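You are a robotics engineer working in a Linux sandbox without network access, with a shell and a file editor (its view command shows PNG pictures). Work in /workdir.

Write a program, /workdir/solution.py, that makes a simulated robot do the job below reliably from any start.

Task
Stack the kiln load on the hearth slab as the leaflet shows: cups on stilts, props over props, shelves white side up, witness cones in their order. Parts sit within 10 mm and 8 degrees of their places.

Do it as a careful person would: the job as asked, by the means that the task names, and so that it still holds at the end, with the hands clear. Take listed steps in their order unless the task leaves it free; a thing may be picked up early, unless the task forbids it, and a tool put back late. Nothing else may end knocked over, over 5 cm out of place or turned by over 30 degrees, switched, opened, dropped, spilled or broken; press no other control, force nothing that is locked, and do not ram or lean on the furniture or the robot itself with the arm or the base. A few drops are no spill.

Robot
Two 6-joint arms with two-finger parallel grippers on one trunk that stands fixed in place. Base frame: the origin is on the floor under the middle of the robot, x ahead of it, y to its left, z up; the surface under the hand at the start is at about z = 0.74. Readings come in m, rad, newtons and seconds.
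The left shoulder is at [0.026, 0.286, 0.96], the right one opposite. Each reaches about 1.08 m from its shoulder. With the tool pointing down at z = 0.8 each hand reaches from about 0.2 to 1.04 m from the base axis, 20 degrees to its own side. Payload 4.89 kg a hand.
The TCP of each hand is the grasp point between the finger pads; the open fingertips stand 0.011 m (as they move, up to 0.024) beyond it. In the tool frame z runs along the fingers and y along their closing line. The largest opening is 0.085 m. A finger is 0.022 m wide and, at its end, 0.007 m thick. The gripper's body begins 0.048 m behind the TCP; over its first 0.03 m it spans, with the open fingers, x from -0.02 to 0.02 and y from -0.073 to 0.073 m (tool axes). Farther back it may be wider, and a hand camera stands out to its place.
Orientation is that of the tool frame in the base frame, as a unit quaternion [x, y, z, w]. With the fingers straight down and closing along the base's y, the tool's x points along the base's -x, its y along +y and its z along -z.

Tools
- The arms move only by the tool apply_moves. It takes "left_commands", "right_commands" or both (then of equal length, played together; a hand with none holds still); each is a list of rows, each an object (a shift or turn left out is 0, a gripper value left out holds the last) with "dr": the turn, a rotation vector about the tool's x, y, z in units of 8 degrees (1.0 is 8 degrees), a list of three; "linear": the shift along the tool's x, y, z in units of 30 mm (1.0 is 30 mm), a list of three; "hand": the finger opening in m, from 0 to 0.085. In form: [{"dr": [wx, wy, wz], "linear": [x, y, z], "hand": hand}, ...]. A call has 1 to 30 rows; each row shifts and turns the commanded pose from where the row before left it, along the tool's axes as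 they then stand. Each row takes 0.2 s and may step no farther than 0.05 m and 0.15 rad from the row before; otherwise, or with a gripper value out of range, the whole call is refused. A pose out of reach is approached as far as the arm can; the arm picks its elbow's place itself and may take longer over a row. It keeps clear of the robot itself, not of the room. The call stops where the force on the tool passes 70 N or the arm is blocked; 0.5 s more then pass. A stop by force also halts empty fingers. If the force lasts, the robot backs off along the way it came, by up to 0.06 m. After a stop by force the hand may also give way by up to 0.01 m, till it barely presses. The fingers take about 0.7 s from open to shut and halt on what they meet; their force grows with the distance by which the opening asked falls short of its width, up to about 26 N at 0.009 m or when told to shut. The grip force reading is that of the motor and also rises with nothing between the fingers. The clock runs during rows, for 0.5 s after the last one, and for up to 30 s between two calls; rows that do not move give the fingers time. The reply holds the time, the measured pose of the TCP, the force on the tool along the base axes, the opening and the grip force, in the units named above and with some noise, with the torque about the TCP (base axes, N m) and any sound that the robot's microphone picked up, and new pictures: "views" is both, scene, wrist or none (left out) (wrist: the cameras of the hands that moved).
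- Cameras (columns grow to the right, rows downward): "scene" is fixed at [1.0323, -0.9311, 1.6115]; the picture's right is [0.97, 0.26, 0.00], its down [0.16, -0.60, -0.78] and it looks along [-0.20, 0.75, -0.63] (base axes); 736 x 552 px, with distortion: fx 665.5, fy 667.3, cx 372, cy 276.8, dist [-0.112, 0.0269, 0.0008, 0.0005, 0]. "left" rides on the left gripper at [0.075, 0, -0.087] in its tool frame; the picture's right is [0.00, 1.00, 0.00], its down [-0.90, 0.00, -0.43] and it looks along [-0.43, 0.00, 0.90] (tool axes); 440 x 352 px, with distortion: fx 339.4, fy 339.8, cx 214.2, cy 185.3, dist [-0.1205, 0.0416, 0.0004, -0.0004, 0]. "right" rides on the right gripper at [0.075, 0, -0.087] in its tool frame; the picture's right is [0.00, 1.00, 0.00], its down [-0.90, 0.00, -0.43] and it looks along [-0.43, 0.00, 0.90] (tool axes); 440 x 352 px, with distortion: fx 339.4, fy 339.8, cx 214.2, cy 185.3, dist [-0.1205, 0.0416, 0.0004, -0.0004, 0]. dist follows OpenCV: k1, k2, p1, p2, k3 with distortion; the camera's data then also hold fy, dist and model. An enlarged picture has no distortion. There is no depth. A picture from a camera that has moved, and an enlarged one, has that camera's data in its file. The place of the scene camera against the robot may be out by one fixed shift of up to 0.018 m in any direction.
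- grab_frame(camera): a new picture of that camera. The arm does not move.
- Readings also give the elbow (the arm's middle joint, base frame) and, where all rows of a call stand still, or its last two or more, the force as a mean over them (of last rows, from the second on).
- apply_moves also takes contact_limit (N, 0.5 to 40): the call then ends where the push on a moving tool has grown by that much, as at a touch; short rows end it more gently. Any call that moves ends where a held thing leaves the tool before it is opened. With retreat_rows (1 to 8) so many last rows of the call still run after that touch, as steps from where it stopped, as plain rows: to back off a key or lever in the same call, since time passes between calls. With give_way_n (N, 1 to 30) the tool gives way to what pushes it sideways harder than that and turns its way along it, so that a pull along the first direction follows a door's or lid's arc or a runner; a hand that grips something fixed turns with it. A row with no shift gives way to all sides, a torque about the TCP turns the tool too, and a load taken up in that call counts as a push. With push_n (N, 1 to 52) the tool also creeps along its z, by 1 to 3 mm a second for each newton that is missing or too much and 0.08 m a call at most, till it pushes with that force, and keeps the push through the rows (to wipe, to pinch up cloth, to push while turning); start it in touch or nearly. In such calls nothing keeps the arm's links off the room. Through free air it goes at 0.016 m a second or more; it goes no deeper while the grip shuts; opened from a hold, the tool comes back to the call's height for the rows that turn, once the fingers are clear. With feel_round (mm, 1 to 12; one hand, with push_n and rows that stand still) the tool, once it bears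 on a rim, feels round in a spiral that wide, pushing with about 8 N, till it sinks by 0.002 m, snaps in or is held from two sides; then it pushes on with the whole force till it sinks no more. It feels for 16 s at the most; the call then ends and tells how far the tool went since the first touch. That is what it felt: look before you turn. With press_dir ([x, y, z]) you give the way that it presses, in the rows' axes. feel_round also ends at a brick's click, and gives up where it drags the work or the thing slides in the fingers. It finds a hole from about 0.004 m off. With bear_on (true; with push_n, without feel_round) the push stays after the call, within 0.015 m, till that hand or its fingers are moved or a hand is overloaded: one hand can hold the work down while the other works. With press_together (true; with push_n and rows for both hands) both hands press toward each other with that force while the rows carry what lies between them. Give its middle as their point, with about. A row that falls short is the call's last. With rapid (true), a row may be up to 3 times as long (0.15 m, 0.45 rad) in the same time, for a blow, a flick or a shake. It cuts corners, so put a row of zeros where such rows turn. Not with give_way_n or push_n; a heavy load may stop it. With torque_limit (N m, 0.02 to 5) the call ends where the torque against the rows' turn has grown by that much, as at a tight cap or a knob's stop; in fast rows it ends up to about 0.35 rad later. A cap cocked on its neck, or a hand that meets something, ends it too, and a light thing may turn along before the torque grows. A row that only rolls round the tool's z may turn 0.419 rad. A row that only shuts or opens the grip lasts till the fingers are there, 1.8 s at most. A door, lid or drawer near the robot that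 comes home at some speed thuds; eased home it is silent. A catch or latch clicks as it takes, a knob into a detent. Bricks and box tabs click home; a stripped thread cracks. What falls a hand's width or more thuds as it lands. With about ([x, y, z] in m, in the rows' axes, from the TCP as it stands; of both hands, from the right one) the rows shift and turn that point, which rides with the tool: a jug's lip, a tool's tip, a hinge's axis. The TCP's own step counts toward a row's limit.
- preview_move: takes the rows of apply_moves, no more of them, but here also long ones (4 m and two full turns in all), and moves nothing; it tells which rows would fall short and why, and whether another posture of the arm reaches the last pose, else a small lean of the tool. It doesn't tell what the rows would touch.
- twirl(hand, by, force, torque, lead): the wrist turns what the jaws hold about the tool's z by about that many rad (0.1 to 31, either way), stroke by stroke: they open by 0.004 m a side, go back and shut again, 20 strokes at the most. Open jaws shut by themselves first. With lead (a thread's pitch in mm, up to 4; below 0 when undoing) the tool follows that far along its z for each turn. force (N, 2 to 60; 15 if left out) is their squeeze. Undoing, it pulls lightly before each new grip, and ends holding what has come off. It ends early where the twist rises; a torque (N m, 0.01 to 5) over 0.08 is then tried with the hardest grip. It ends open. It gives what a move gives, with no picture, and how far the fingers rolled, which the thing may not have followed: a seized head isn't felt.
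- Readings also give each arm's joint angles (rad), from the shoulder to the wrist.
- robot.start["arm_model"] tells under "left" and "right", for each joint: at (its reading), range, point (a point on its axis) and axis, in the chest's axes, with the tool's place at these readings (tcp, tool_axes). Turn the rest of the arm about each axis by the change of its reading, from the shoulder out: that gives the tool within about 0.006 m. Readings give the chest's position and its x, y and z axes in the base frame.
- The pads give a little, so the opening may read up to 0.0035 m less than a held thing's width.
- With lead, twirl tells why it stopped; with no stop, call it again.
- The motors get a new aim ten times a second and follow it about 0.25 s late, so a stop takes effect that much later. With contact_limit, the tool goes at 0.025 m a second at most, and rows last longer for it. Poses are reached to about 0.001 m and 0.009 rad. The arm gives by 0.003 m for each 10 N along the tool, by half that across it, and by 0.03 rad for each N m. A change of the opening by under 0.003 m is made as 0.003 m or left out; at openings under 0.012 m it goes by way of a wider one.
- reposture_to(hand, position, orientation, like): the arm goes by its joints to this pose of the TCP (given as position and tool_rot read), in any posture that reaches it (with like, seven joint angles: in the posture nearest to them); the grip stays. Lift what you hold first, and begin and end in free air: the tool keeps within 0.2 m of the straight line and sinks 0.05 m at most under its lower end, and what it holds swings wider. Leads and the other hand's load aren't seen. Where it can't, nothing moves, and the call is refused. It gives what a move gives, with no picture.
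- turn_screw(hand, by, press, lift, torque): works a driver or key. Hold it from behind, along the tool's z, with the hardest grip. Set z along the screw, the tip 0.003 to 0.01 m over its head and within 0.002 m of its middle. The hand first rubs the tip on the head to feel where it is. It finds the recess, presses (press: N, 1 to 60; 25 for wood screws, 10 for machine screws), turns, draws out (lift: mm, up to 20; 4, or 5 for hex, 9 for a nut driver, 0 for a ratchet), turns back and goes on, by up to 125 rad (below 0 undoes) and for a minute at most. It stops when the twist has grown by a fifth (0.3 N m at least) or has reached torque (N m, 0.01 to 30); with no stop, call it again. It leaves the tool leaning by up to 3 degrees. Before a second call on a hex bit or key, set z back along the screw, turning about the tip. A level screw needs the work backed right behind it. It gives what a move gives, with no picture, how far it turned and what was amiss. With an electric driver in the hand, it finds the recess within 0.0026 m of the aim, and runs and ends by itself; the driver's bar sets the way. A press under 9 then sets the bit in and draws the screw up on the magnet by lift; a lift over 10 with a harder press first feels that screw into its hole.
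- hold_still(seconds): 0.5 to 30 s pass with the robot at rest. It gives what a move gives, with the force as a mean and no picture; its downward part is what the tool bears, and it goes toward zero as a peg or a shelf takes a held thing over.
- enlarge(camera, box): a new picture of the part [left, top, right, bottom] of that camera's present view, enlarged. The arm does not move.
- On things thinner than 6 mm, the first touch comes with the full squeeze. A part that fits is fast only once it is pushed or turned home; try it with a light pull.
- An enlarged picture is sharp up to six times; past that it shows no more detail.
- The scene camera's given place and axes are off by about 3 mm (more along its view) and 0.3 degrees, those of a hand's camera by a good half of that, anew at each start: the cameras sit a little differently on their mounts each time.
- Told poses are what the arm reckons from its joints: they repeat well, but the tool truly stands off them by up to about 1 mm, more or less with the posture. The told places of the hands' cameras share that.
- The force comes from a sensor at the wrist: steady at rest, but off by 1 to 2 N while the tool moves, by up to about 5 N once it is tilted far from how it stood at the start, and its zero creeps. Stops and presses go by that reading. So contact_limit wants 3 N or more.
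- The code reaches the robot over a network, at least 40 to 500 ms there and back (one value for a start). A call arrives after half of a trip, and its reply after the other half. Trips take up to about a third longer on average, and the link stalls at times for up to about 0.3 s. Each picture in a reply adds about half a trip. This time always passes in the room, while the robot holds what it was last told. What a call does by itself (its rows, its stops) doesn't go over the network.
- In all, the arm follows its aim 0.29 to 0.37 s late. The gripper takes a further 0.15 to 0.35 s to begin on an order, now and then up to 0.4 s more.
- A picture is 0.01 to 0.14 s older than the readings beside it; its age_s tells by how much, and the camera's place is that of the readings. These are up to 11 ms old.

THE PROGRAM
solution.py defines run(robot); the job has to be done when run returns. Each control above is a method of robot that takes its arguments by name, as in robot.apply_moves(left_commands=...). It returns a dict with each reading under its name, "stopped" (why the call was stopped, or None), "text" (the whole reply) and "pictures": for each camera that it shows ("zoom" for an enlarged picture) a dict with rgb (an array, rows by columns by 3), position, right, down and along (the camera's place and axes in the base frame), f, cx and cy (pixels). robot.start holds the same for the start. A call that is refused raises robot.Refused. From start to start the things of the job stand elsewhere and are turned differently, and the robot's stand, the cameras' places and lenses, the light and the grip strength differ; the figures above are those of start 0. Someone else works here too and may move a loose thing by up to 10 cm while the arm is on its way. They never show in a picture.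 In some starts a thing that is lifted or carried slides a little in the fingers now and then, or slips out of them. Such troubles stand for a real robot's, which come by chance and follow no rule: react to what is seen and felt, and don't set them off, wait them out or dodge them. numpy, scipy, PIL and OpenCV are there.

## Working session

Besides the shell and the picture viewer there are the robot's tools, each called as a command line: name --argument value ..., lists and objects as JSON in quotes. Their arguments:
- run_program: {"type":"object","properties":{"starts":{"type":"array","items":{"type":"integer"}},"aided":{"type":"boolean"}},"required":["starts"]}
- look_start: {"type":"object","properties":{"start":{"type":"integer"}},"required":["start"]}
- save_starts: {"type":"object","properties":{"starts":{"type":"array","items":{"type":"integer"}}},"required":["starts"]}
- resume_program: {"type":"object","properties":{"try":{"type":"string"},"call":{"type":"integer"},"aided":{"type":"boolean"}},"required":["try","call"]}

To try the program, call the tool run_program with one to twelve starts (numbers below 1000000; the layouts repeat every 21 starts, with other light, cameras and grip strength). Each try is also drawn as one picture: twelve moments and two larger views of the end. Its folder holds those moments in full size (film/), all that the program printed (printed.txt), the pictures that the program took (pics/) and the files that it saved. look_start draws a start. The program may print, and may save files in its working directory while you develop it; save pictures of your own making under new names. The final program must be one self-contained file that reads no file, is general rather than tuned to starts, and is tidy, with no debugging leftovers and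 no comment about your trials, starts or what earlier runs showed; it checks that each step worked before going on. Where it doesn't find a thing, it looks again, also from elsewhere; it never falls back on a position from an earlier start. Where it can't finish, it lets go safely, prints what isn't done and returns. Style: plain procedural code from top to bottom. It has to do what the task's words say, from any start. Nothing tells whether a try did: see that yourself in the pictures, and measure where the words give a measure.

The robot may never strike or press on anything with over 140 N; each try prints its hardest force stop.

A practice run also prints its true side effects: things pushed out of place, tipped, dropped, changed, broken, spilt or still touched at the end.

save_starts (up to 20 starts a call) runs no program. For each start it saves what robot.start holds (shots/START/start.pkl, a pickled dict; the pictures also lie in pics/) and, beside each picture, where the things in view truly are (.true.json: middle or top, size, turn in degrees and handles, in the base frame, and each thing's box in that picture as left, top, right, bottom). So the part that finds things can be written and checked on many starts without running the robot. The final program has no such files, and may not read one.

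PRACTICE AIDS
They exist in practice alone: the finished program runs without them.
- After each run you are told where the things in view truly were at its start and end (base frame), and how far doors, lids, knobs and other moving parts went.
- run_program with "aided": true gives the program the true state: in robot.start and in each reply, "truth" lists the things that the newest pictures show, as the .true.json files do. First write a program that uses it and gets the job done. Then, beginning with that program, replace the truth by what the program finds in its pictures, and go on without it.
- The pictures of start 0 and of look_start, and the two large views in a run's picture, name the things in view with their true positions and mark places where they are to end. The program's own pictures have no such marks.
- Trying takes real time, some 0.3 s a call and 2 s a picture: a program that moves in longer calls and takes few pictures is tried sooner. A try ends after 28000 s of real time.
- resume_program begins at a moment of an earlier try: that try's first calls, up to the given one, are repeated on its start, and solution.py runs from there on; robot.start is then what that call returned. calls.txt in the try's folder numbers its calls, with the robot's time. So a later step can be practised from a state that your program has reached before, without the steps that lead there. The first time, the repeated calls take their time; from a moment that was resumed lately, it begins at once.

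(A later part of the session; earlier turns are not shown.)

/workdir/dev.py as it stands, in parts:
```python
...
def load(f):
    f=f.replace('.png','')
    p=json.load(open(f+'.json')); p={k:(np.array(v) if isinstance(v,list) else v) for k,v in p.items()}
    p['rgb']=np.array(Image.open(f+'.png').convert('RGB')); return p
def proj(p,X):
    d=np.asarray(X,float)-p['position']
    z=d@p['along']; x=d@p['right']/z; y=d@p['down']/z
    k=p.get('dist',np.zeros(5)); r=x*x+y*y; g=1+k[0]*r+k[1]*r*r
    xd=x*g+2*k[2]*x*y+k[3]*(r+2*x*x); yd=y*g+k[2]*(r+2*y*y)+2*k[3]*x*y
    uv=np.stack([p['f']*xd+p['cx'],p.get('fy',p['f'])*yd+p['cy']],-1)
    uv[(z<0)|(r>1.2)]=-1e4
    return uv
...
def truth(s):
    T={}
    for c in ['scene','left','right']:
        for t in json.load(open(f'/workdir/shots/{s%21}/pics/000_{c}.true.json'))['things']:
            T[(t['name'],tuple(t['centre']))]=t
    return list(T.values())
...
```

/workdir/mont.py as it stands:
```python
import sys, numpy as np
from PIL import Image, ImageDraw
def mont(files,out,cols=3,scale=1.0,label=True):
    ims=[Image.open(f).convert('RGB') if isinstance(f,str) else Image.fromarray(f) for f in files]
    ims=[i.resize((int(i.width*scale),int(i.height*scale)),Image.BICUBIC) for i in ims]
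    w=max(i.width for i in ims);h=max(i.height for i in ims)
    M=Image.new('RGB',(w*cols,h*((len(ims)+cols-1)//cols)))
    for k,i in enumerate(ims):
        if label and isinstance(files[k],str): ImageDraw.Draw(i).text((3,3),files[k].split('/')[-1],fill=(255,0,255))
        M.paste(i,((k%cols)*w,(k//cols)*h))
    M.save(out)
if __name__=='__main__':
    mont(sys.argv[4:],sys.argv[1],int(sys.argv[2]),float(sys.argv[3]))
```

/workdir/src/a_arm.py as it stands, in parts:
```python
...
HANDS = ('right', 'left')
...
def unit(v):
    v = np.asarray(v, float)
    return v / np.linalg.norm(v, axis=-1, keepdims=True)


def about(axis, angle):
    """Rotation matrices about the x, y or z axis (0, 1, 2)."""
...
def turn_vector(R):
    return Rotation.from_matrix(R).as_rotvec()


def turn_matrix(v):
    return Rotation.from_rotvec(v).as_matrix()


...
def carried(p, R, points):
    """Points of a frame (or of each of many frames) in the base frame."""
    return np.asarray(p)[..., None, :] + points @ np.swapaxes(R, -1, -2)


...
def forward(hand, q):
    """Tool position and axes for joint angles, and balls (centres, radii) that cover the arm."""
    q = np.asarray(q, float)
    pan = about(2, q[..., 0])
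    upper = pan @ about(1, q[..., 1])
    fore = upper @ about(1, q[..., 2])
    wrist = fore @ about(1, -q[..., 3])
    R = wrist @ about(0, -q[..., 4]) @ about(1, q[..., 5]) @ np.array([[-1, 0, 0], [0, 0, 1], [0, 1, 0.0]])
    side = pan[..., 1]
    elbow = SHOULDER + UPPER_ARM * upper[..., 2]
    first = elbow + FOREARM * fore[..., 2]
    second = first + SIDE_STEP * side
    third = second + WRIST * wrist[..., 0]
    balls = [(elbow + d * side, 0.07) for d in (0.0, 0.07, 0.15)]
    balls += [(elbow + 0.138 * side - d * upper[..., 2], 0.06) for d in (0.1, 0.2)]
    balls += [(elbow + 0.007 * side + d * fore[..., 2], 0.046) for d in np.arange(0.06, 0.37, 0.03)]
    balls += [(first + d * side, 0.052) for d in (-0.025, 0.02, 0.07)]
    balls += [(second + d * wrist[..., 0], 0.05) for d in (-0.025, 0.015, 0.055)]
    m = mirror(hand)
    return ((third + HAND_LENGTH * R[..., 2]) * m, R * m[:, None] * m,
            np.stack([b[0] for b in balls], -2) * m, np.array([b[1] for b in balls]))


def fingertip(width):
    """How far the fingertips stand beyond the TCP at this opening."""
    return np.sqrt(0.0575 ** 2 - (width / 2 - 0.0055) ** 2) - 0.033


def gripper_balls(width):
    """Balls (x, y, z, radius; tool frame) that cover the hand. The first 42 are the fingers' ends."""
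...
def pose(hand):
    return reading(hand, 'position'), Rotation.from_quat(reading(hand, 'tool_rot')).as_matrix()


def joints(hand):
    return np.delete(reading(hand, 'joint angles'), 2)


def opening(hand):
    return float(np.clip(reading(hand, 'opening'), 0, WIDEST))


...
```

View /workdir/tmp/a.png

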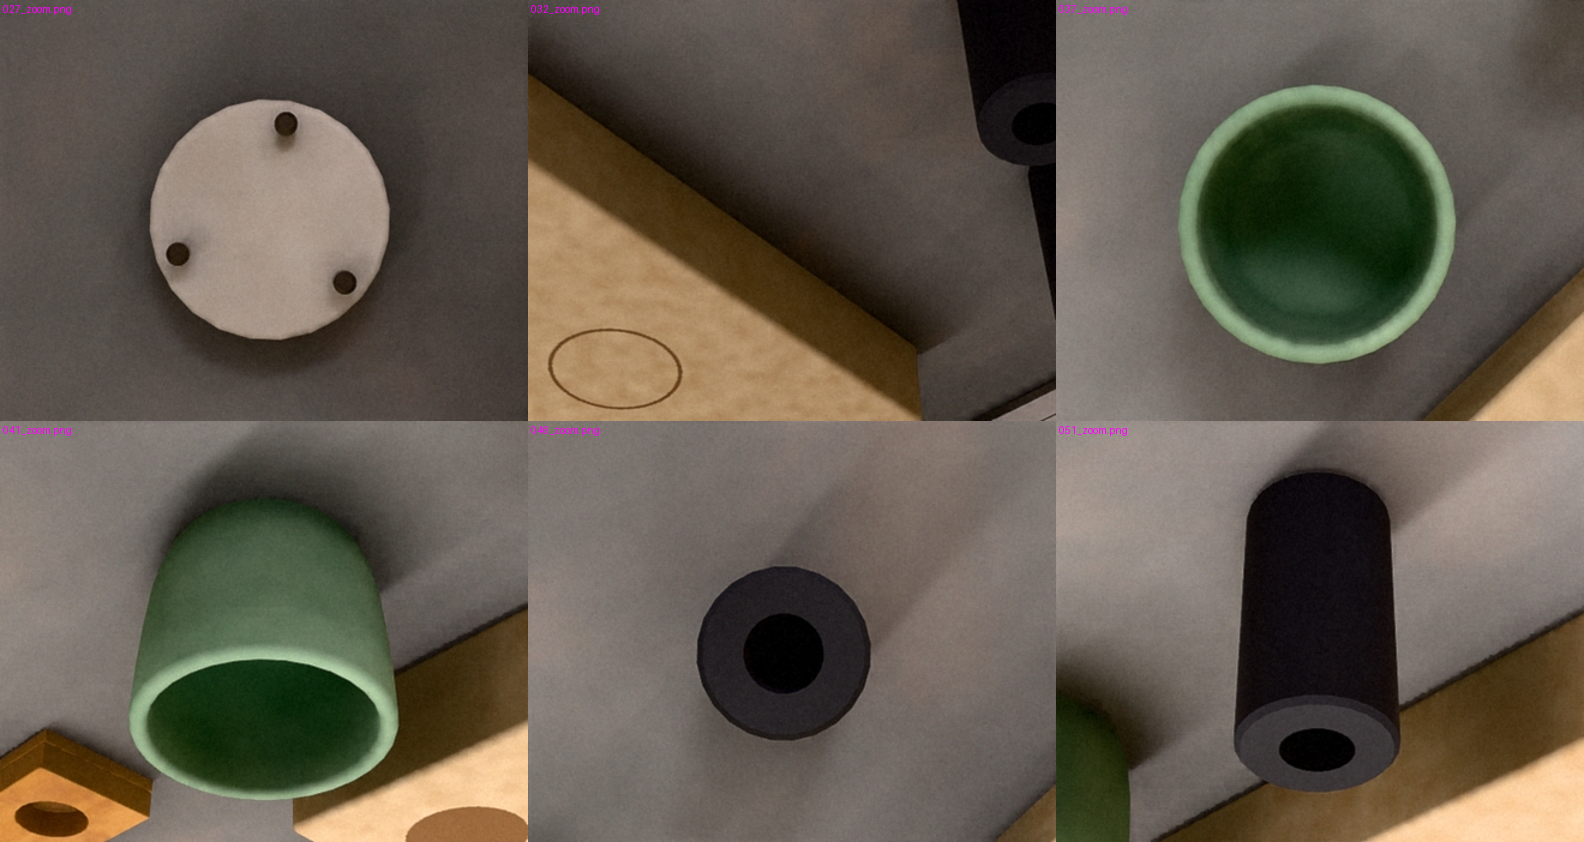

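```bash
cd /workdir; cat > tmp/col.py <<'E'
import sys; sys.path.insert(0,'/workdir')
from dev import *
import colorsys
X,Y=np.meshgrid(np.arange(.35,1.0,.01),np.arange(-.4,.45,.01)); P=np.stack([X,Y,X*0+.74],-1).reshape(-1,3)
a=(P[:,0]-P[:,1])*.7071; b=(P[:,0]+P[:,1])*.7071; P=P[(a>.15)&(b>.15)&(b<.6)]
def tc(p):
    uv=proj(p,P).astype(int); h,w=p['rgb'].shape[:2]; k=(uv[:,0]>=0)&(uv[:,0]<w)&(uv[:,1]>=0)&(uv[:,1]<h*.62)
    return np.median(p['rgb'][uv[k,1],uv[k,0]],0) if k.sum()>50 else None
D={}
for s in range(21):
    d=glob.glob(f'runs/0[01][09]_start{s}')[0]; T=truth(s)
    for f in sorted(glob.glob(d+'/pics/*.png')):
        if 'scene' in f or '000_' in f: continue
        p=load(f); w=tc(p)
        if w is None: continue
        im=(p['rgb']/w).astype(np.float32); hsv=cv2.cvtColor(im,cv2.COLOR_RGB2HSV)
        for t in T:
            if 'shelf' in t['name']: continue
            c=np.array(t['centre']); r=min(t['size'][:2])/2*(.35 if 'cone' in t['name'] and 'holder' not in t['name'] else .6); h=t['size'][2]
            an=np.arange(12)*np.pi/6
            V=np.concatenate([np.c_[r*np.cos(an),r*np.sin(an),an*0+z] for z in(-h*.3,h*.4)])+c
            uv=proj(p,V)
            if uv.min()<3 or uv[:,0].max()>436 or uv[:,1].max()>225: continue
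            m=np.zeros(im.shape[:2],np.uint8); cv2.fillConvexPoly(m,cv2.convexHull(uv.round().astype(np.int32)),1)
            px=hsv[m>0]; name=t['name']
            hm=np.degrees(np.angle(np.exp(1j*np.radians(px[:,0])).mean()))
            if 'cup' in name: name+=' green' if 60<hm<180 else ' blue'
            if 'witness' in name: name+=' yellow' if 25<hm<90 else ' pink' if hm>-45 else ' purple'
            D.setdefault(name,[]).append(px)
        uv=proj(p,P).astype(int); k=(uv[:,0]>=0)&(uv[:,0]<440)&(uv[:,1]>=0)&(uv[:,1]<220)
        D.setdefault('table',[]).append(hsv[uv[k,1],uv[k,0]])
for n,L in D.items():
    px=np.concatenate(L); h0=np.degrees(np.angle(np.exp(1j*np.radians(px[:,0])).mean()))
    px[:,0]=(px[:,0]-h0+180)%360-180+h0
    M=np.array([np.median(np.c_[(l[:,0]-h0+180)%360-180+h0,l[:,1:]],0) for l in L])
    q=lambda A,k:np.percentile(A[:,k],[3,15,50,85,97])
    print('%-26s n%3d H'%(n,len(L)),q(px,0).round(0),'S',q(px,1).round(2),'V',q(px,2).round(2),' med H',M[:,0].min().round(),M[:,0].max().round(),'S',M[:,1].min().round(2),M[:,1].max().round(2),'V',M[:,2].min().round(2),M[:,2].max().round(2))
E
python3 tmp/col.py
```

```text
cone holder                n 39 H [19. 21. 23. 25. 26.] S [0.39 0.46 0.54 0.85 1.  ] V [0.53 0.65 1.27 1.56 1.66]  med H 20.0 24.0 S 0.39 0.63 V 1.05 1.66
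table                      n 90 H [-248. -169. -113.   34.   49.] S [0.   0.01 0.02 0.16 0.56] V [0.62 0.88 1.01 1.13 1.58]  med H -160.0 18.0 S 0.01 0.09 V 1.01 1.08
chalky espresso cup green  n 23 H [104. 113. 125. 137. 143.] S [0.2  0.28 0.41 0.6  0.83] V [0.23 0.33 0.47 0.64 1.29]  med H 110.0 140.0 S 0.29 0.68 V 0.25 0.6
witness cone yellow        n 29 H [45. 47. 48. 49. 51.] S [0.19 0.41 0.63 0.71 0.83] V [0.87 0.98 1.16 1.36 1.61]  med H 46.0 49.0 S 0.46 0.83 V 0.97 1.44
witness cone pink          n 30 H [-21. -16. -11.  -5.  -1.] S [0.07 0.25 0.39 0.44 0.52] V [0.76 0.89 1.09 1.33 1.56]  med H -21.0 -1.0 S 0.12 0.52 V 0.83 1.37
short kiln prop            n 78 H [-148. -135.  -79.   29.   43.] S [0.   0.06 0.13 0.47 1.  ] V [0.   0.05 0.24 0.45 0.53]  med H -140.0 37.0 S 0.03 0.37 V 0.12 0.51
kiln stilt                 n 63 H [-165. -155.   11.   33.  160.] S [0.01 0.01 0.03 0.09 0.13] V [1.24 1.42 1.57 1.81 1.98]  med H -167.0 169.0 S 0.01 0.15 V 1.23 2.32
tall kiln prop             n 67 H [26. 33. 35. 36. 39.] S [0.29 0.39 0.49 0.81 1.  ] V [0.2  0.52 1.17 1.55 1.76]  med H 32.0 39.0 S 0.34 0.68 V 0.86 1.7
chalky espresso cup blue   n 28 H [-148. -146. -145. -143. -142.] S [0.35 0.47 0.63 0.76 0.87] V [0.4  0.49 0.61 0.76 1.46]  med H -146.0 -143.0 S 0.46 0.78 V 0.5 0.74
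hearth slab                n 18 H [33. 34. 36. 41. 45.] S [0.14 0.18 0.25 0.29 0.33] V [1.26 1.32 1.41 1.57 1.74]  med H 34.0 42.0 S 0.16 0.3 V 1.28 1.75
witness cone purple        n  2 H [-102.  -97.  -92.  -89.  -86.] S [0.26 0.37 0.43 0.47 0.48] V [0.61 0.72 0.82 1.01 1.45]  med H -92.0 -92.0 S 0.42 0.44 V 0.81 0.84
```

```bash
cd /workdir; cat > src/b_sight.py <<'E'


# ---------------------------------------------------------------- shapes

def ring(radius, z, n=36, at=(0.0, 0.0)):
    """A regular polygon, anticlockwise from above, with a corner toward +y."""
    angle = np.pi / 2 + 2 * np.pi * np.arange(n) / n
    return np.stack([at[0] + radius * np.cos(angle), at[1] + radius * np.sin(angle), np.full(n, z)], -1)


def oblong(x, y, z):
    return np.array([[x, y, z], [-x, y, z], [-x, -y, z], [x, -y, z]])


def shape(levels, marks=(), folds=0):
    """A convex body on z = 0, the edges that show on its top, and how many turns of it look alike (0: all)."""
    corners = np.concatenate(levels)
    return {'corners': corners, 'marks': list(marks), 'folds': folds, 'height': corners[:, 2].max(),
            'radius': np.hypot(corners[:, 0], corners[:, 1]).max()}


def prop_shape(height):
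    return shape([ring(0.0122, 0), ring(0.013, 0.001), ring(0.013, height - 0.001), ring(0.0122, height)],
                 [ring(0.006, height)])


PROP_SPOTS = [(0.0, 0.06), (-0.06, -0.06), (0.06, -0.06)]
STILT_SPOTS = [(-0.044, 0.0), (0.044, 0.0)]
SOCKETS = [(-0.027, 0.0), (0.0, 0.0), (0.027, 0.0)]
CONE_FOOT, CONE_TOP, SOCKET = 0.009, 0.004, 0.0098
SHAPES = {
    'slab': shape([oblong(0.09, 0.09, 0), oblong(0.09, 0.09, 0.03)],
                  [oblong(0.09, 0.09, 0.03)] + [ring(0.015, 0.03, at=spot) for spot in PROP_SPOTS], 1),
    'stilt': shape([ring(0.017, 0), ring(0.017, 0.008)]),
    'cup': shape([ring(0.016, 0), ring(0.0205, 0.007), ring(0.0232, 0.018), ring(0.0243, 0.0405), ring(0.0232, 0.042)],
                 [ring(0.0212, 0.041)]),
    'tall prop': prop_shape(0.065),
    'short prop': prop_shape(0.05),
    'shelf': shape([oblong(0.08, 0.08, 0), oblong(0.08, 0.08, 0.009)], [], 4),
    'holder': shape([oblong(0.043, 0.01325, 0), oblong(0.043, 0.01325, 0.013)],
                    [oblong(0.043, 0.01325, 0.013)] + [ring(SOCKET, 0.013, 3, spot) for spot in SOCKETS], 1),
    'cone': shape([ring(CONE_FOOT, 0, 3), ring(CONE_FOOT, 0.009, 3), ring(CONE_TOP, 0.04, 3)],
                  [ring(CONE_TOP, 0.04, 3)], 3),
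    'dish': shape([ring(0.02, 0), ring(0.027, 0.01), ring(0.029, 0.0205), ring(0.028, 0.022)], [ring(0.0257, 0.021)]),
}


# ---------------------------------------------------------------- pictures

def project(picture, points):
    local = (points - picture['eye']) @ picture['axes']
    return picture['f'] * local[..., :2] / np.maximum(local[..., 2:], 0.005) + picture['centre']


def on_level(picture, pixels, z):
    """Where the rays through these pixels meet the height z."""
    flat = (np.asarray(pixels, float) - picture['centre']) / picture['f']
    rays = np.concatenate([flat, np.ones_like(flat[..., :1])], -1) @ picture['axes'].T
    return picture['eye'] + rays * ((z - picture['eye'][2]) / np.minimum(rays[..., 2:], -1e-3))


def sampled(image, pixels):
    flat = np.asarray(pixels, np.float32).reshape(-1, pixels.shape[-2], 2)
    values = cv2.remap(image, flat[..., 0], flat[..., 1], cv2.INTER_LINEAR, borderMode=cv2.BORDER_CONSTANT)
    return values.reshape(pixels.shape[:-1] + image.shape[2:])


def paint(mask, picture, points, value, grow=0):
    """Fills the outline of a convex body."""
    hull = cv2.convexHull(np.round(np.clip(project(picture, points), -9999, 9999) * 8).astype(np.int32))
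    cv2.fillConvexPoly(mask, hull, value, shift=3)
    if grow >= 1:
        cv2.polylines(mask, [hull], True, value, min(200, 2 * int(grow)), shift=3)


def paint_balls(mask, picture, centres, radii, value):
    depths = (centres - picture['eye']) @ picture['axes'][:, 2]
    for pixel, radius, depth in zip(project(picture, centres), radii, depths):
        if depth > radius + 0.005 and np.abs(pixel).max() < 9999:
            cv2.circle(mask, (int(pixel[0]), int(pixel[1])), int(picture['f'] * radius / depth) + 1, value, -1)


def finger_ends(width):
    """The corners of the two fingers' ends (tool frame)."""
    tip = fingertip(width)
    side = [(0.0, tip), (0.0075, tip), (0.0135, tip - 0.008), (0.0135, tip - 0.04), (0.0, tip - 0.04)]
    return [np.array([[x, s * (width / 2 + y), z] for x in (-0.011, 0.011) for y, z in side]) for s in (-1, 1)]


def prepared(raw, camera):
    """A picture without distortion, with the mask of what the robot itself leaves free."""
    rgb = raw['rgb'].astype(np.float32)
    free = np.ones(rgb.shape[:2], np.uint8)
    centre = np.array([raw['cx'], raw['cy']], float)
    if raw.get('dist') is not None and np.any(raw['dist']):
        lens = np.array([[raw['f'], 0, raw['cx']], [0, raw.get('fy', raw['f']), raw['cy']], [0, 0, 1]])
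        centre += 20
        plain = np.array([[raw['f'], 0, centre[0]], [0, raw['f'], centre[1]], [0, 0, 1]])
        size = (rgb.shape[1] + 40, rgb.shape[0] + 40)
        maps = cv2.initUndistortRectifyMap(lens, np.array(raw['dist']), None, plain, size, cv2.CV_32FC1)
        rgb = np.clip(cv2.remap(rgb, *maps, cv2.INTER_CUBIC, borderMode=cv2.BORDER_REPLICATE), 0, 255)
        free = cv2.remap(free, *maps, cv2.INTER_NEAREST)
    picture = {'camera': camera, 'rgb': rgb, 'eye': np.array(raw['position'], float), 'f': float(raw['f']),
               'centre': centre, 'axes': np.array([raw['right'], raw['down'], raw['along']], float).T, 'free': free}
    log = np.log(rgb + 25)
    grey = log.mean(-1, keepdims=True)
    picture['tones'] = cv2.GaussianBlur(np.concatenate([grey, 1.5 * (log - grey)], -1), (0, 0), 0.7)
    return picture


def hide_robot(picture):
    for hand in HANDS:
        p, R = pose(hand)
        balls = gripper_balls(opening(hand))[42:]
        if hand == picture['camera']:
            balls = balls[balls[:, 2] > -0.066]
        else:
            paint_balls(picture['free'], picture, *forward(hand, joints(hand))[2:], 0)
        paint_balls(picture['free'], picture, carried(p, R, balls[:, :3]), balls[:, 3] + 0.002, 0)
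        for corners in finger_ends(opening(hand)):
            points = carried(p, R, corners)
            depth = ((points - picture['eye']) @ picture['axes'][:, 2]).min()
            if depth > 0.02:
                paint(picture['free'], picture, points, 0, 0.002 * picture['f'] / depth)


# ---------------------------------------------------------------- fitting shapes to edges

def edge_points(form, p, R, picture):
    """Points (the body's frame) on the edges that show, their normals in the picture, and which are outline."""
    corners = form['corners']
    pixels = project(picture, carried(p, R, corners))
    loops = [corners[cv2.convexHull(pixels.astype(np.float32), returnPoints=False)[:, 0]]]
    if unit(picture['eye'] - p - form['height'] * R[:, 2]) @ R[:, 2] > 0.2:
        loops += form['marks']
    spacing = max(2.5, np.ptp(pixels, axis=0).max() / 40)
    points, normals, outer = [], [], []
    for k, loop in enumerate(loops):
        loop = np.concatenate([loop, loop[:1]])
        path = project(picture, carried(p, R, loop))
        steps = np.diff(path, axis=0)
        lengths = np.maximum(np.linalg.norm(steps, axis=1), 1e-6)
        run = np.r_[0, np.cumsum(lengths)]
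        n = max(6, int(run[-1] / spacing))
        along = (np.arange(n) + 0.5) * run[-1] / n
        i = np.searchsorted(run, along) - 1
        points.append(loop[i] + ((along - run[i]) / lengths[i])[:, None] * (loop[i + 1] - loop[i]))
        turning = np.sign(np.sum(path[:-1, 0] * path[1:, 1] - path[1:, 0] * path[:-1, 1]))
        normals.append(turning * steps[i, ::-1] * [1, -1] / lengths[i, None])
        outer.append(np.full(n, k == 0))
    return np.concatenate(points), np.concatenate(normals), np.concatenate(outer)


def edge_offsets(picture, pixels, normals, spread):
    """How far along each normal the nearest clear edge lies, how clear it is (0 to 1), and which points show."""
    reach = int(2.5 * spread) + 2
    offsets = np.arange(-reach, reach + 1.0)
    lines = pixels[:, None] + offsets[:, None] * normals[:, None]
    tangents = normals[:, None, ::-1] * [1, -1]
    tones = sum(sampled(picture['tones'], lines + k * tangents) for k in (-1, 0, 1)) / 3
    free = sampled(picture['free'], lines)
    slope = np.linalg.norm(tones[:, 2:] - tones[:, :-2], axis=-1) / 2
    peak = (slope[:, 1:-1] >= slope[:, :-2]) & (slope[:, 1:-1] >= slope[:, 2:]) & (free[:, :-4] * free[:, 4:] > 0)
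    clear = slope[:, 1:-1] ** 2 / (slope[:, 1:-1] ** 2 + 0.04 ** 2) * peak
    j = np.argmax(clear * np.exp(-0.5 * (offsets[2:-2] / spread) ** 2), axis=1)
    i = np.arange(len(j))
    before, here, after = slope[i, j], slope[i, j + 1], slope[i, j + 2]
    found = offsets[j + 2] + np.clip(0.5 * (after - before) / (2 * here - before - after + 1e-9), -0.5, 0.5)
    shown = free[:, reach - 2:reach + 3].min(1) > 0
    return found, clear[i, j] * shown, shown


def fit(form, p, R, pictures, slack, spreads=(3, 3, 2, 2, 1.5, 1, 1), frame=np.eye(3)):
    """Moves a shape onto its edges in the pictures.

    slack: how far it may shift along, and turn about, the axes of the frame. Also gives the share of
    its visible edges that were found, and the share of its edges that is visible.
    """
    p0, R0 = p, R
    stiffness = 1 / np.maximum(slack, 1e-6) ** 2
    for spread in spreads:
        H = np.diag(stiffness)
        g = -stiffness * np.r_[(p - p0) @ frame, turn_vector(R @ R0.T) @ frame]
        good, seen, count = 0.0, 0, 0
        for picture in pictures:
            points, normals, _ = edge_points(form, p, R, picture)
            arms = points @ R.T
            pixels = project(picture, p + arms)
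            found, clear, shown = edge_offsets(picture, pixels, normals, spread)
            depth = (p + arms - picture['eye']) @ picture['axes'][:, 2]
            lean = -np.sum(normals * (pixels - picture['centre']), axis=1)
            push = np.c_[picture['f'] * normals, lean] @ picture['axes'].T / np.maximum(depth, 0.005)[:, None]
            J = np.c_[push @ frame, np.cross(arms, push) @ frame]
            weight = clear / (1 + (found / spread) ** 2) ** 2 / spread ** 2 * min(1, 60 / len(points))
            H += J.T @ (J * weight[:, None])
            g += J.T @ (found * weight)
            good += np.sum(clear * np.exp(-0.5 * (found / 1.5) ** 2))
            seen, count = seen + shown.sum(), count + len(shown)
        step = np.linalg.solve(H, g)
        p, R = p + frame @ step[:3], turn_matrix(frame @ step[3:]) @ R
    return p, R, good / max(seen, 1), seen / count
E
cat > vdev.py <<'E'
import sys; sys.path.insert(0,'/workdir')
from dev import *
import solution as S
def pic(f,cam=None):
    r=load(f); c=cam or ('left' if 'left' in f else 'scene' if 'scene' in f else 'right')
    return S.prepared(r,c)
def draw(P,form,p,R,k=2,im=None,col=(0,255,255)):
    if im is None: im=cv2.resize(P['rgb'].astype(np.uint8),None,fx=k,fy=k,interpolation=cv2.INTER_CUBIC)
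    pts,n,o=S.edge_points(form,p,R,P)
    for u,v in (S.project(P,S.carried(p,R,pts))+.5)*k-.5:
        if abs(u)<1e4 and abs(v)<1e4: cv2.circle(im,(int(round(u)),int(round(v))),1,col,-1)
    return im
def yaw(R): return np.degrees(np.arctan2(R[1,0],R[0,0]))
E
cat src/a_arm.py src/b_sight.py src/z_survey_test.py > solution.py
cat > tmp/t.py <<'E'
import sys; sys.path.insert(0,'/workdir')
from vdev import *
d='runs/005_start0/pics/'
out=[]
for kind,c,ys,fs in [('holder',(.572,-.092),[107,-73],['017','022']),('cone',(.832,-.219),range(0,120,15),['056','061']),('cup',(.744,-.095),[0],['037','041']),('short prop',(.673,-.029),[0],['046','051'])]:
    Ps=[pic(d+f+'_zoom') for f in fs]; F=S.SHAPES[kind]
    best=max((S.fit(F,np.r_[c,.74],S.about(2,np.radians(y)),Ps,np.array([.005,.005,.003,.01,.01,.3]),(12,12,8,8,5,5,3,3,2,2,1,1)) for y in ys),key=lambda r:r[2])
    print(kind,best[0],yaw(best[1]),best[2:])
    for P in Ps:
        r=S.fit(F,best[0],best[1],[P],np.array([.003,.003,.001,.005,.005,.1]),(5,5,3,3,2,2,1,1)); print('   ',r[0],yaw(r[1]),r[2:])
        out.append(draw(P,F,r[0],r[1],1))
mont(out,'tmp/a.png',4,1.0)
E
python3 tmp/t.py
```

```text
holder [ 0.5724 -0.094   0.7416] 107.18934503193674 (np.float64(0.8864089019609339), np.float64(1.0))
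    [ 0.5726 -0.094   0.7418] 107.19903724612395 (np.float64(0.860760734227267), np.float64(1.0))
    [ 0.5722 -0.0938  0.7418] 107.21701881665457 (np.float64(0.9474124070427093), np.float64(1.0))
cone [ 0.8301 -0.2208  0.7415] 24.867701287740353 (np.float64(0.7014815968857407), np.float64(1.0))
    [ 0.83   -0.2206  0.742 ] 24.047542638893706 (np.float64(0.8156786266837551), np.float64(1.0))
    [ 0.83   -0.2208  0.7416] 25.15619656017914 (np.float64(0.5841354219278893), np.float64(1.0))
cup [ 0.7444 -0.0961  0.7416] -0.32961705712094147 (np.float64(0.5016839346311909), np.float64(1.0))
    [ 0.745  -0.0964  0.7443] -0.7893597116947938 (np.float64(0.805598703336685), np.float64(1.0))
    [ 0.743  -0.0965  0.7424] 0.2274680696367583 (np.float64(0.567954970658319), np.float64(1.0))
short prop [ 0.6741 -0.0311  0.7413] -0.8292060036549559 (np.float64(0.9446500079169021), np.float64(1.0))
    [ 0.6741 -0.0311  0.7404] -0.8468184015100083 (np.float64(0.9688424594230837), np.float64(1.0))
    [ 0.6741 -0.0311  0.7413] -1.2733553684113335 (np.float64(0.9685969429850161), np.float64(1.0))
```

View /workdir/tmp/a.png

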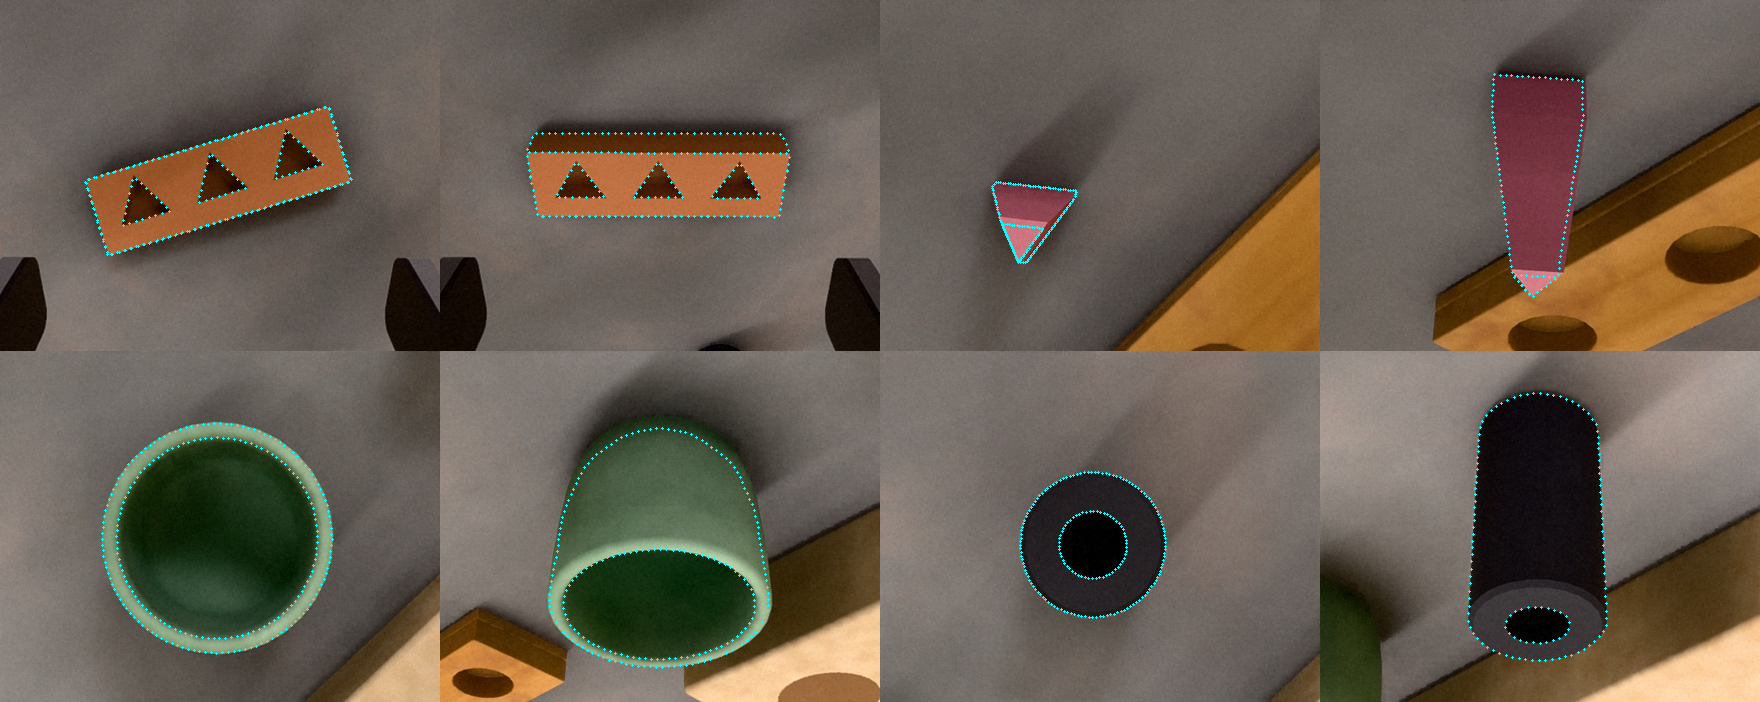

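```bash
cd /workdir; cat > calib.py <<'E'
from vdev import *
from scipy.optimize import least_squares
def calib(make,x0,items,slack,show=None,sp=(6,4,3,2,2,1.5)):
    """items: list of (p,R,[pics]); alternate pose fit and shape update"""
    x=np.array(x0,float); items=[list(i) for i in items]
    for spread in sp:
        F=make(x); obs=[]
        for it in items:
            it[0],it[1]=S.fit(F,it[0],it[1],it[2],slack,(spread,)*3)[:2]
            for P in it[2]:
                pts,n,o=S.edge_points(F,it[0],it[1],P); px=S.project(P,S.carried(it[0],it[1],pts))
                f,c,sh=S.edge_offsets(P,px,n,spread); k=c>.3
                obs.append((it,P,(px+f[:,None]*n)[k],o[k]))
        def dist(path,Q):
            A,B=path,np.roll(path,-1,0); d=B-A; t=np.clip(((Q[:,None]-A)*d).sum(-1)/((d*d).sum(-1)+1e-12),0,1)
            D=Q[:,None]-A-t[...,None]*d; i=(D**2).sum(-1).argmin(1); j=np.arange(len(Q))
            return np.linalg.norm(D[j,i],axis=1)*np.sign(D[j,i,0]*d[i,1]-D[j,i,1]*d[i,0])
        def res(v):
            F=make(v[:len(x)]); r=[]
            for it,P,Q,o in obs:
                k=[i is it for i in items].index(True); dv=v[len(x)+6*k:len(x)+6*k+6]*slack
                p,R=it[0]+dv[:3],S.turn_matrix(dv[3:])@it[1]
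                px=S.project(P,S.carried(p,R,F['corners'])); h=px[cv2.convexHull(px.astype(np.float32),returnPoints=False)[:,0]]
                r.append(dist(h,Q[o]))
                if (~o).any():
                    D=np.array([dist(S.project(P,S.carried(p,R,m)),Q[~o]) for m in F['marks']]); r.append(D[np.abs(D).argmin(0),np.arange(D.shape[1])])
            return np.r_[np.concatenate(r),v[len(x):],(v[:len(x)]-x0)/3]
        o=least_squares(res,np.r_[x,np.zeros(6*len(items))],loss='soft_l1',f_scale=.7,max_nfev=15,diff_step=1e-4,x_scale=1)
        x=o.x[:len(x)]
        for k,it in enumerate(items):
            dv=o.x[len(x)+6*k:len(x)+6*k+6]*slack; it[0],it[1]=it[0]+dv[:3],S.turn_matrix(dv[3:])@it[1]
    print('params',x.round(2),'med res',np.median(np.abs(o.fun)).round(2),[(it[0].round(4),round(yaw(it[1]),1)) for it in items])
    return [draw(P,make(x),it[0],it[1],1) for it in items for P in it[2]]
E
cat > tmp/t.py <<'E'
import sys; sys.path.insert(0,'/workdir')
from calib import *
d='runs/005_start0/pics/'; ring,ob,sh=S.ring,S.oblong,S.shape; m=.001
Z=lambda *f:[pic(d+i+'_zoom') for i in f]; Rz=lambda y:S.about(2,np.radians(y)); sl=np.array([.003,.003,.001,.003,.003,.1])
out=[]
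out+=calib(lambda x:sh([ob(x[0]*m,x[1]*m,0),ob(x[0]*m,x[1]*m,x[2]*m)],[ob(x[0]*m,x[1]*m,x[2]*m)]+[ring(x[3]*m,x[2]*m,3,(k*x[4]*m,x[5]*m)) for k in(-1,0,1)]),[43,13.25,13,9.8,27,0.01],[([.5724,-.094,.7416],Rz(107.2),Z('017','022'))],sl,sp=(3,2,1.5))
P=Z('065','070'); t=tri([(load(d+'065_zoom'),136,205),(load(d+'070_zoom'),55,250)]); print(t)
F=sh([ring(.009,0,3),ring(.009,.009,3),ring(.0047,.04,3)],[ring(.0047,.04,3)])
b=max((S.fit(F,np.r_[t[:2],.7415],Rz(y),P,np.array([.005,.005,.003,.01,.01,.3]),(8,8,5,5,3,3,2,2,1,1)) for y in range(0,120,15)),key=lambda r:r[2])
out+=calib(lambda x:sh([ring(x[0]*m,0,3),ring(x[0]*m,x[1]*m,3),ring(x[2]*m,x[3]*m,3)],[ring(x[2]*m,x[3]*m,3)]),[9,9,4.7,40],[([.8301,-.2208,.7415],Rz(24.9),Z('056','061')),(b[0],b[1],P)],sl)
out+=calib(lambda x:sh([ring(x[0]*m,0),ring(x[1]*m,.005),ring(x[2]*m,.012),ring(x[3]*m,.025),ring(x[4]*m,.0405),ring(x[4]*m-.001,.042)],[ring(x[5]*m,.041)]),[19,21,23,24,24.5,21.2],[([.7444,-.0961,.7416],Rz(0),Z('037','041'))],sl)
t=bp(load(d+'070_zoom'),329,237,.762); print(t)
out+=calib(lambda x:sh([ring(x[0]*m,0),ring(x[1]*m,.006),ring(x[2]*m,.013),ring(x[3]*m,x[5]*m-.0015),ring(x[3]*m-.001,x[5]*m)],[ring(x[4]*m,x[5]*m-.001)]),[22,26,28,29,25.7,22],[(np.r_[t[:2],.7416],Rz(0),P)],sl,sp=(10,8,6,4,3,2,1.5))
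mont(out,'tmp/a.png',5,0.9)
E
python3 tmp/t.py
```

```text
Traceback (most recent call last):
  File "/workdir/tmp/t.py", line 6, in <module>
    out+=calib(lambda x:sh([ob(x[0]*m,x[1]*m,0),ob(x[0]*m,x[1]*m,x[2]*m)],[ob(x[0]*m,x[1]*m,x[2]*m)]+[ring(x[3]*m,x[2]*m,3,(k*x[4]*m,x[5]*m)) for k in(-1,0,1)]),[43,13.25,13,9.8,27,0.01],[([.5724,-.094,.7416],Rz(107.2),Z('017','022'))],sl,sp=(3,2,1.5))
         ~~~~~^^^^^^^^^^^^^^^^^^^^^^^^^^^^^^^^^^^^^^^^^^^^^^^^^^^^^^^^^^^^^^^^^^^^^^^^^^^^^^^^^^^^^^^^^^^^^^^^^^^^^^^^^^^^^^^^^^^^^^^^^^^^^^^^^^^^^^^^^^^^^^^^^^^^^^^^^^^^^^^^^^^^^^^^^^^^^^^^^^^^^^^^^^^^^^^^^^^^^^^^^^^^^^^^^^^^^^^^^^^^^^^^^^^^^^^^^^^^^^
  File "/workdir/calib.py", line 9, in calib
    it[0],it[1]=S.fit(F,it[0],it[1],it[2],slack,(spread,)*3)[:2]
                ~~~~~^^^^^^^^^^^^^^^^^^^^^^^^^^^^^^^^^^^^^^^
  File "/workdir/solution.py", line 495, in fit
    g = -stiffness * np.r_[(p - p0) @ frame, turn_vector(R @ R0.T) @ frame]
                            ~~^~~~
TypeError: unsupported operand type(s) for -: 'list' and 'list'
```

View /workdir/tmp/a.png

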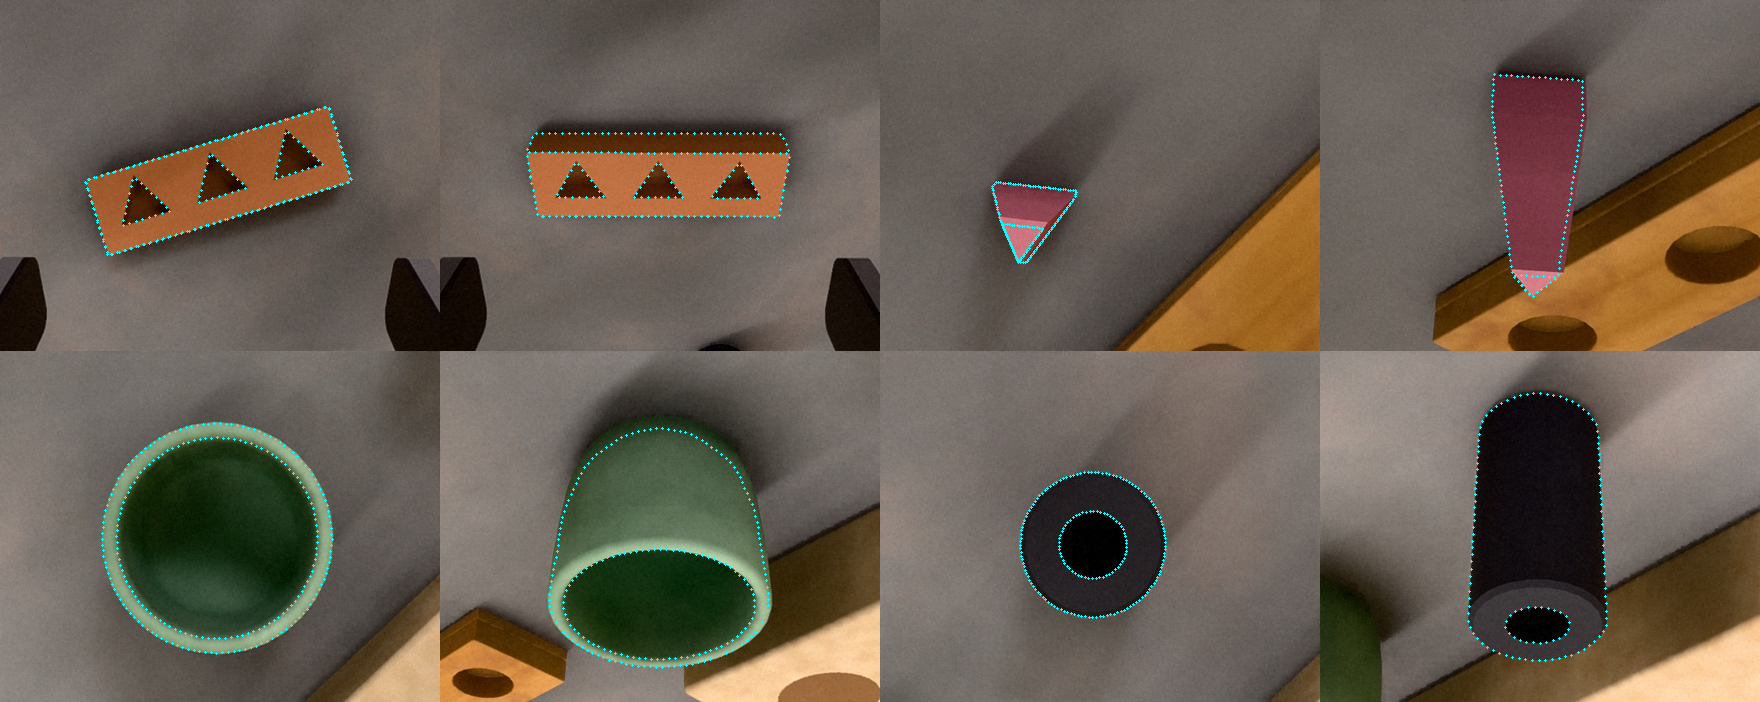

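```bash
cd /workdir; sed -i 's/items=\[list(i) for i in items\]/items=[[np.array(i[0],float),i[1],i[2]] for i in items]/; s/diff_step=1e-4,x_scale=1/x_scale=1/' calib.py; python3 tmp/t.py
```

```text
params [43.01 13.57 12.49 10.28 26.99  0.01] med res 0.1 [(array([ 0.5723, -0.094 ,  0.7419]), np.float64(107.2))]
[ 0.9016 -0.1486  0.7791]
params [ 9.25  9.48  4.81 39.64] med res 0.2 [(array([ 0.8301, -0.2206,  0.7417]), np.float64(23.6)), (array([ 0.8997, -0.1479,  0.7417]), np.float64(64.8))]
params [20.56 22.34 23.77 24.9  24.98 21.58] med res 0.23 [(array([ 0.7446, -0.0963,  0.7411]), np.float64(1.5))]
[ 0.913  -0.0661  0.762 ]
params [22.63 26.87 28.55 29.26 25.78 20.62] med res 0.18 [(array([ 0.9149, -0.0657,  0.7424]), np.float64(-1.1))]
```

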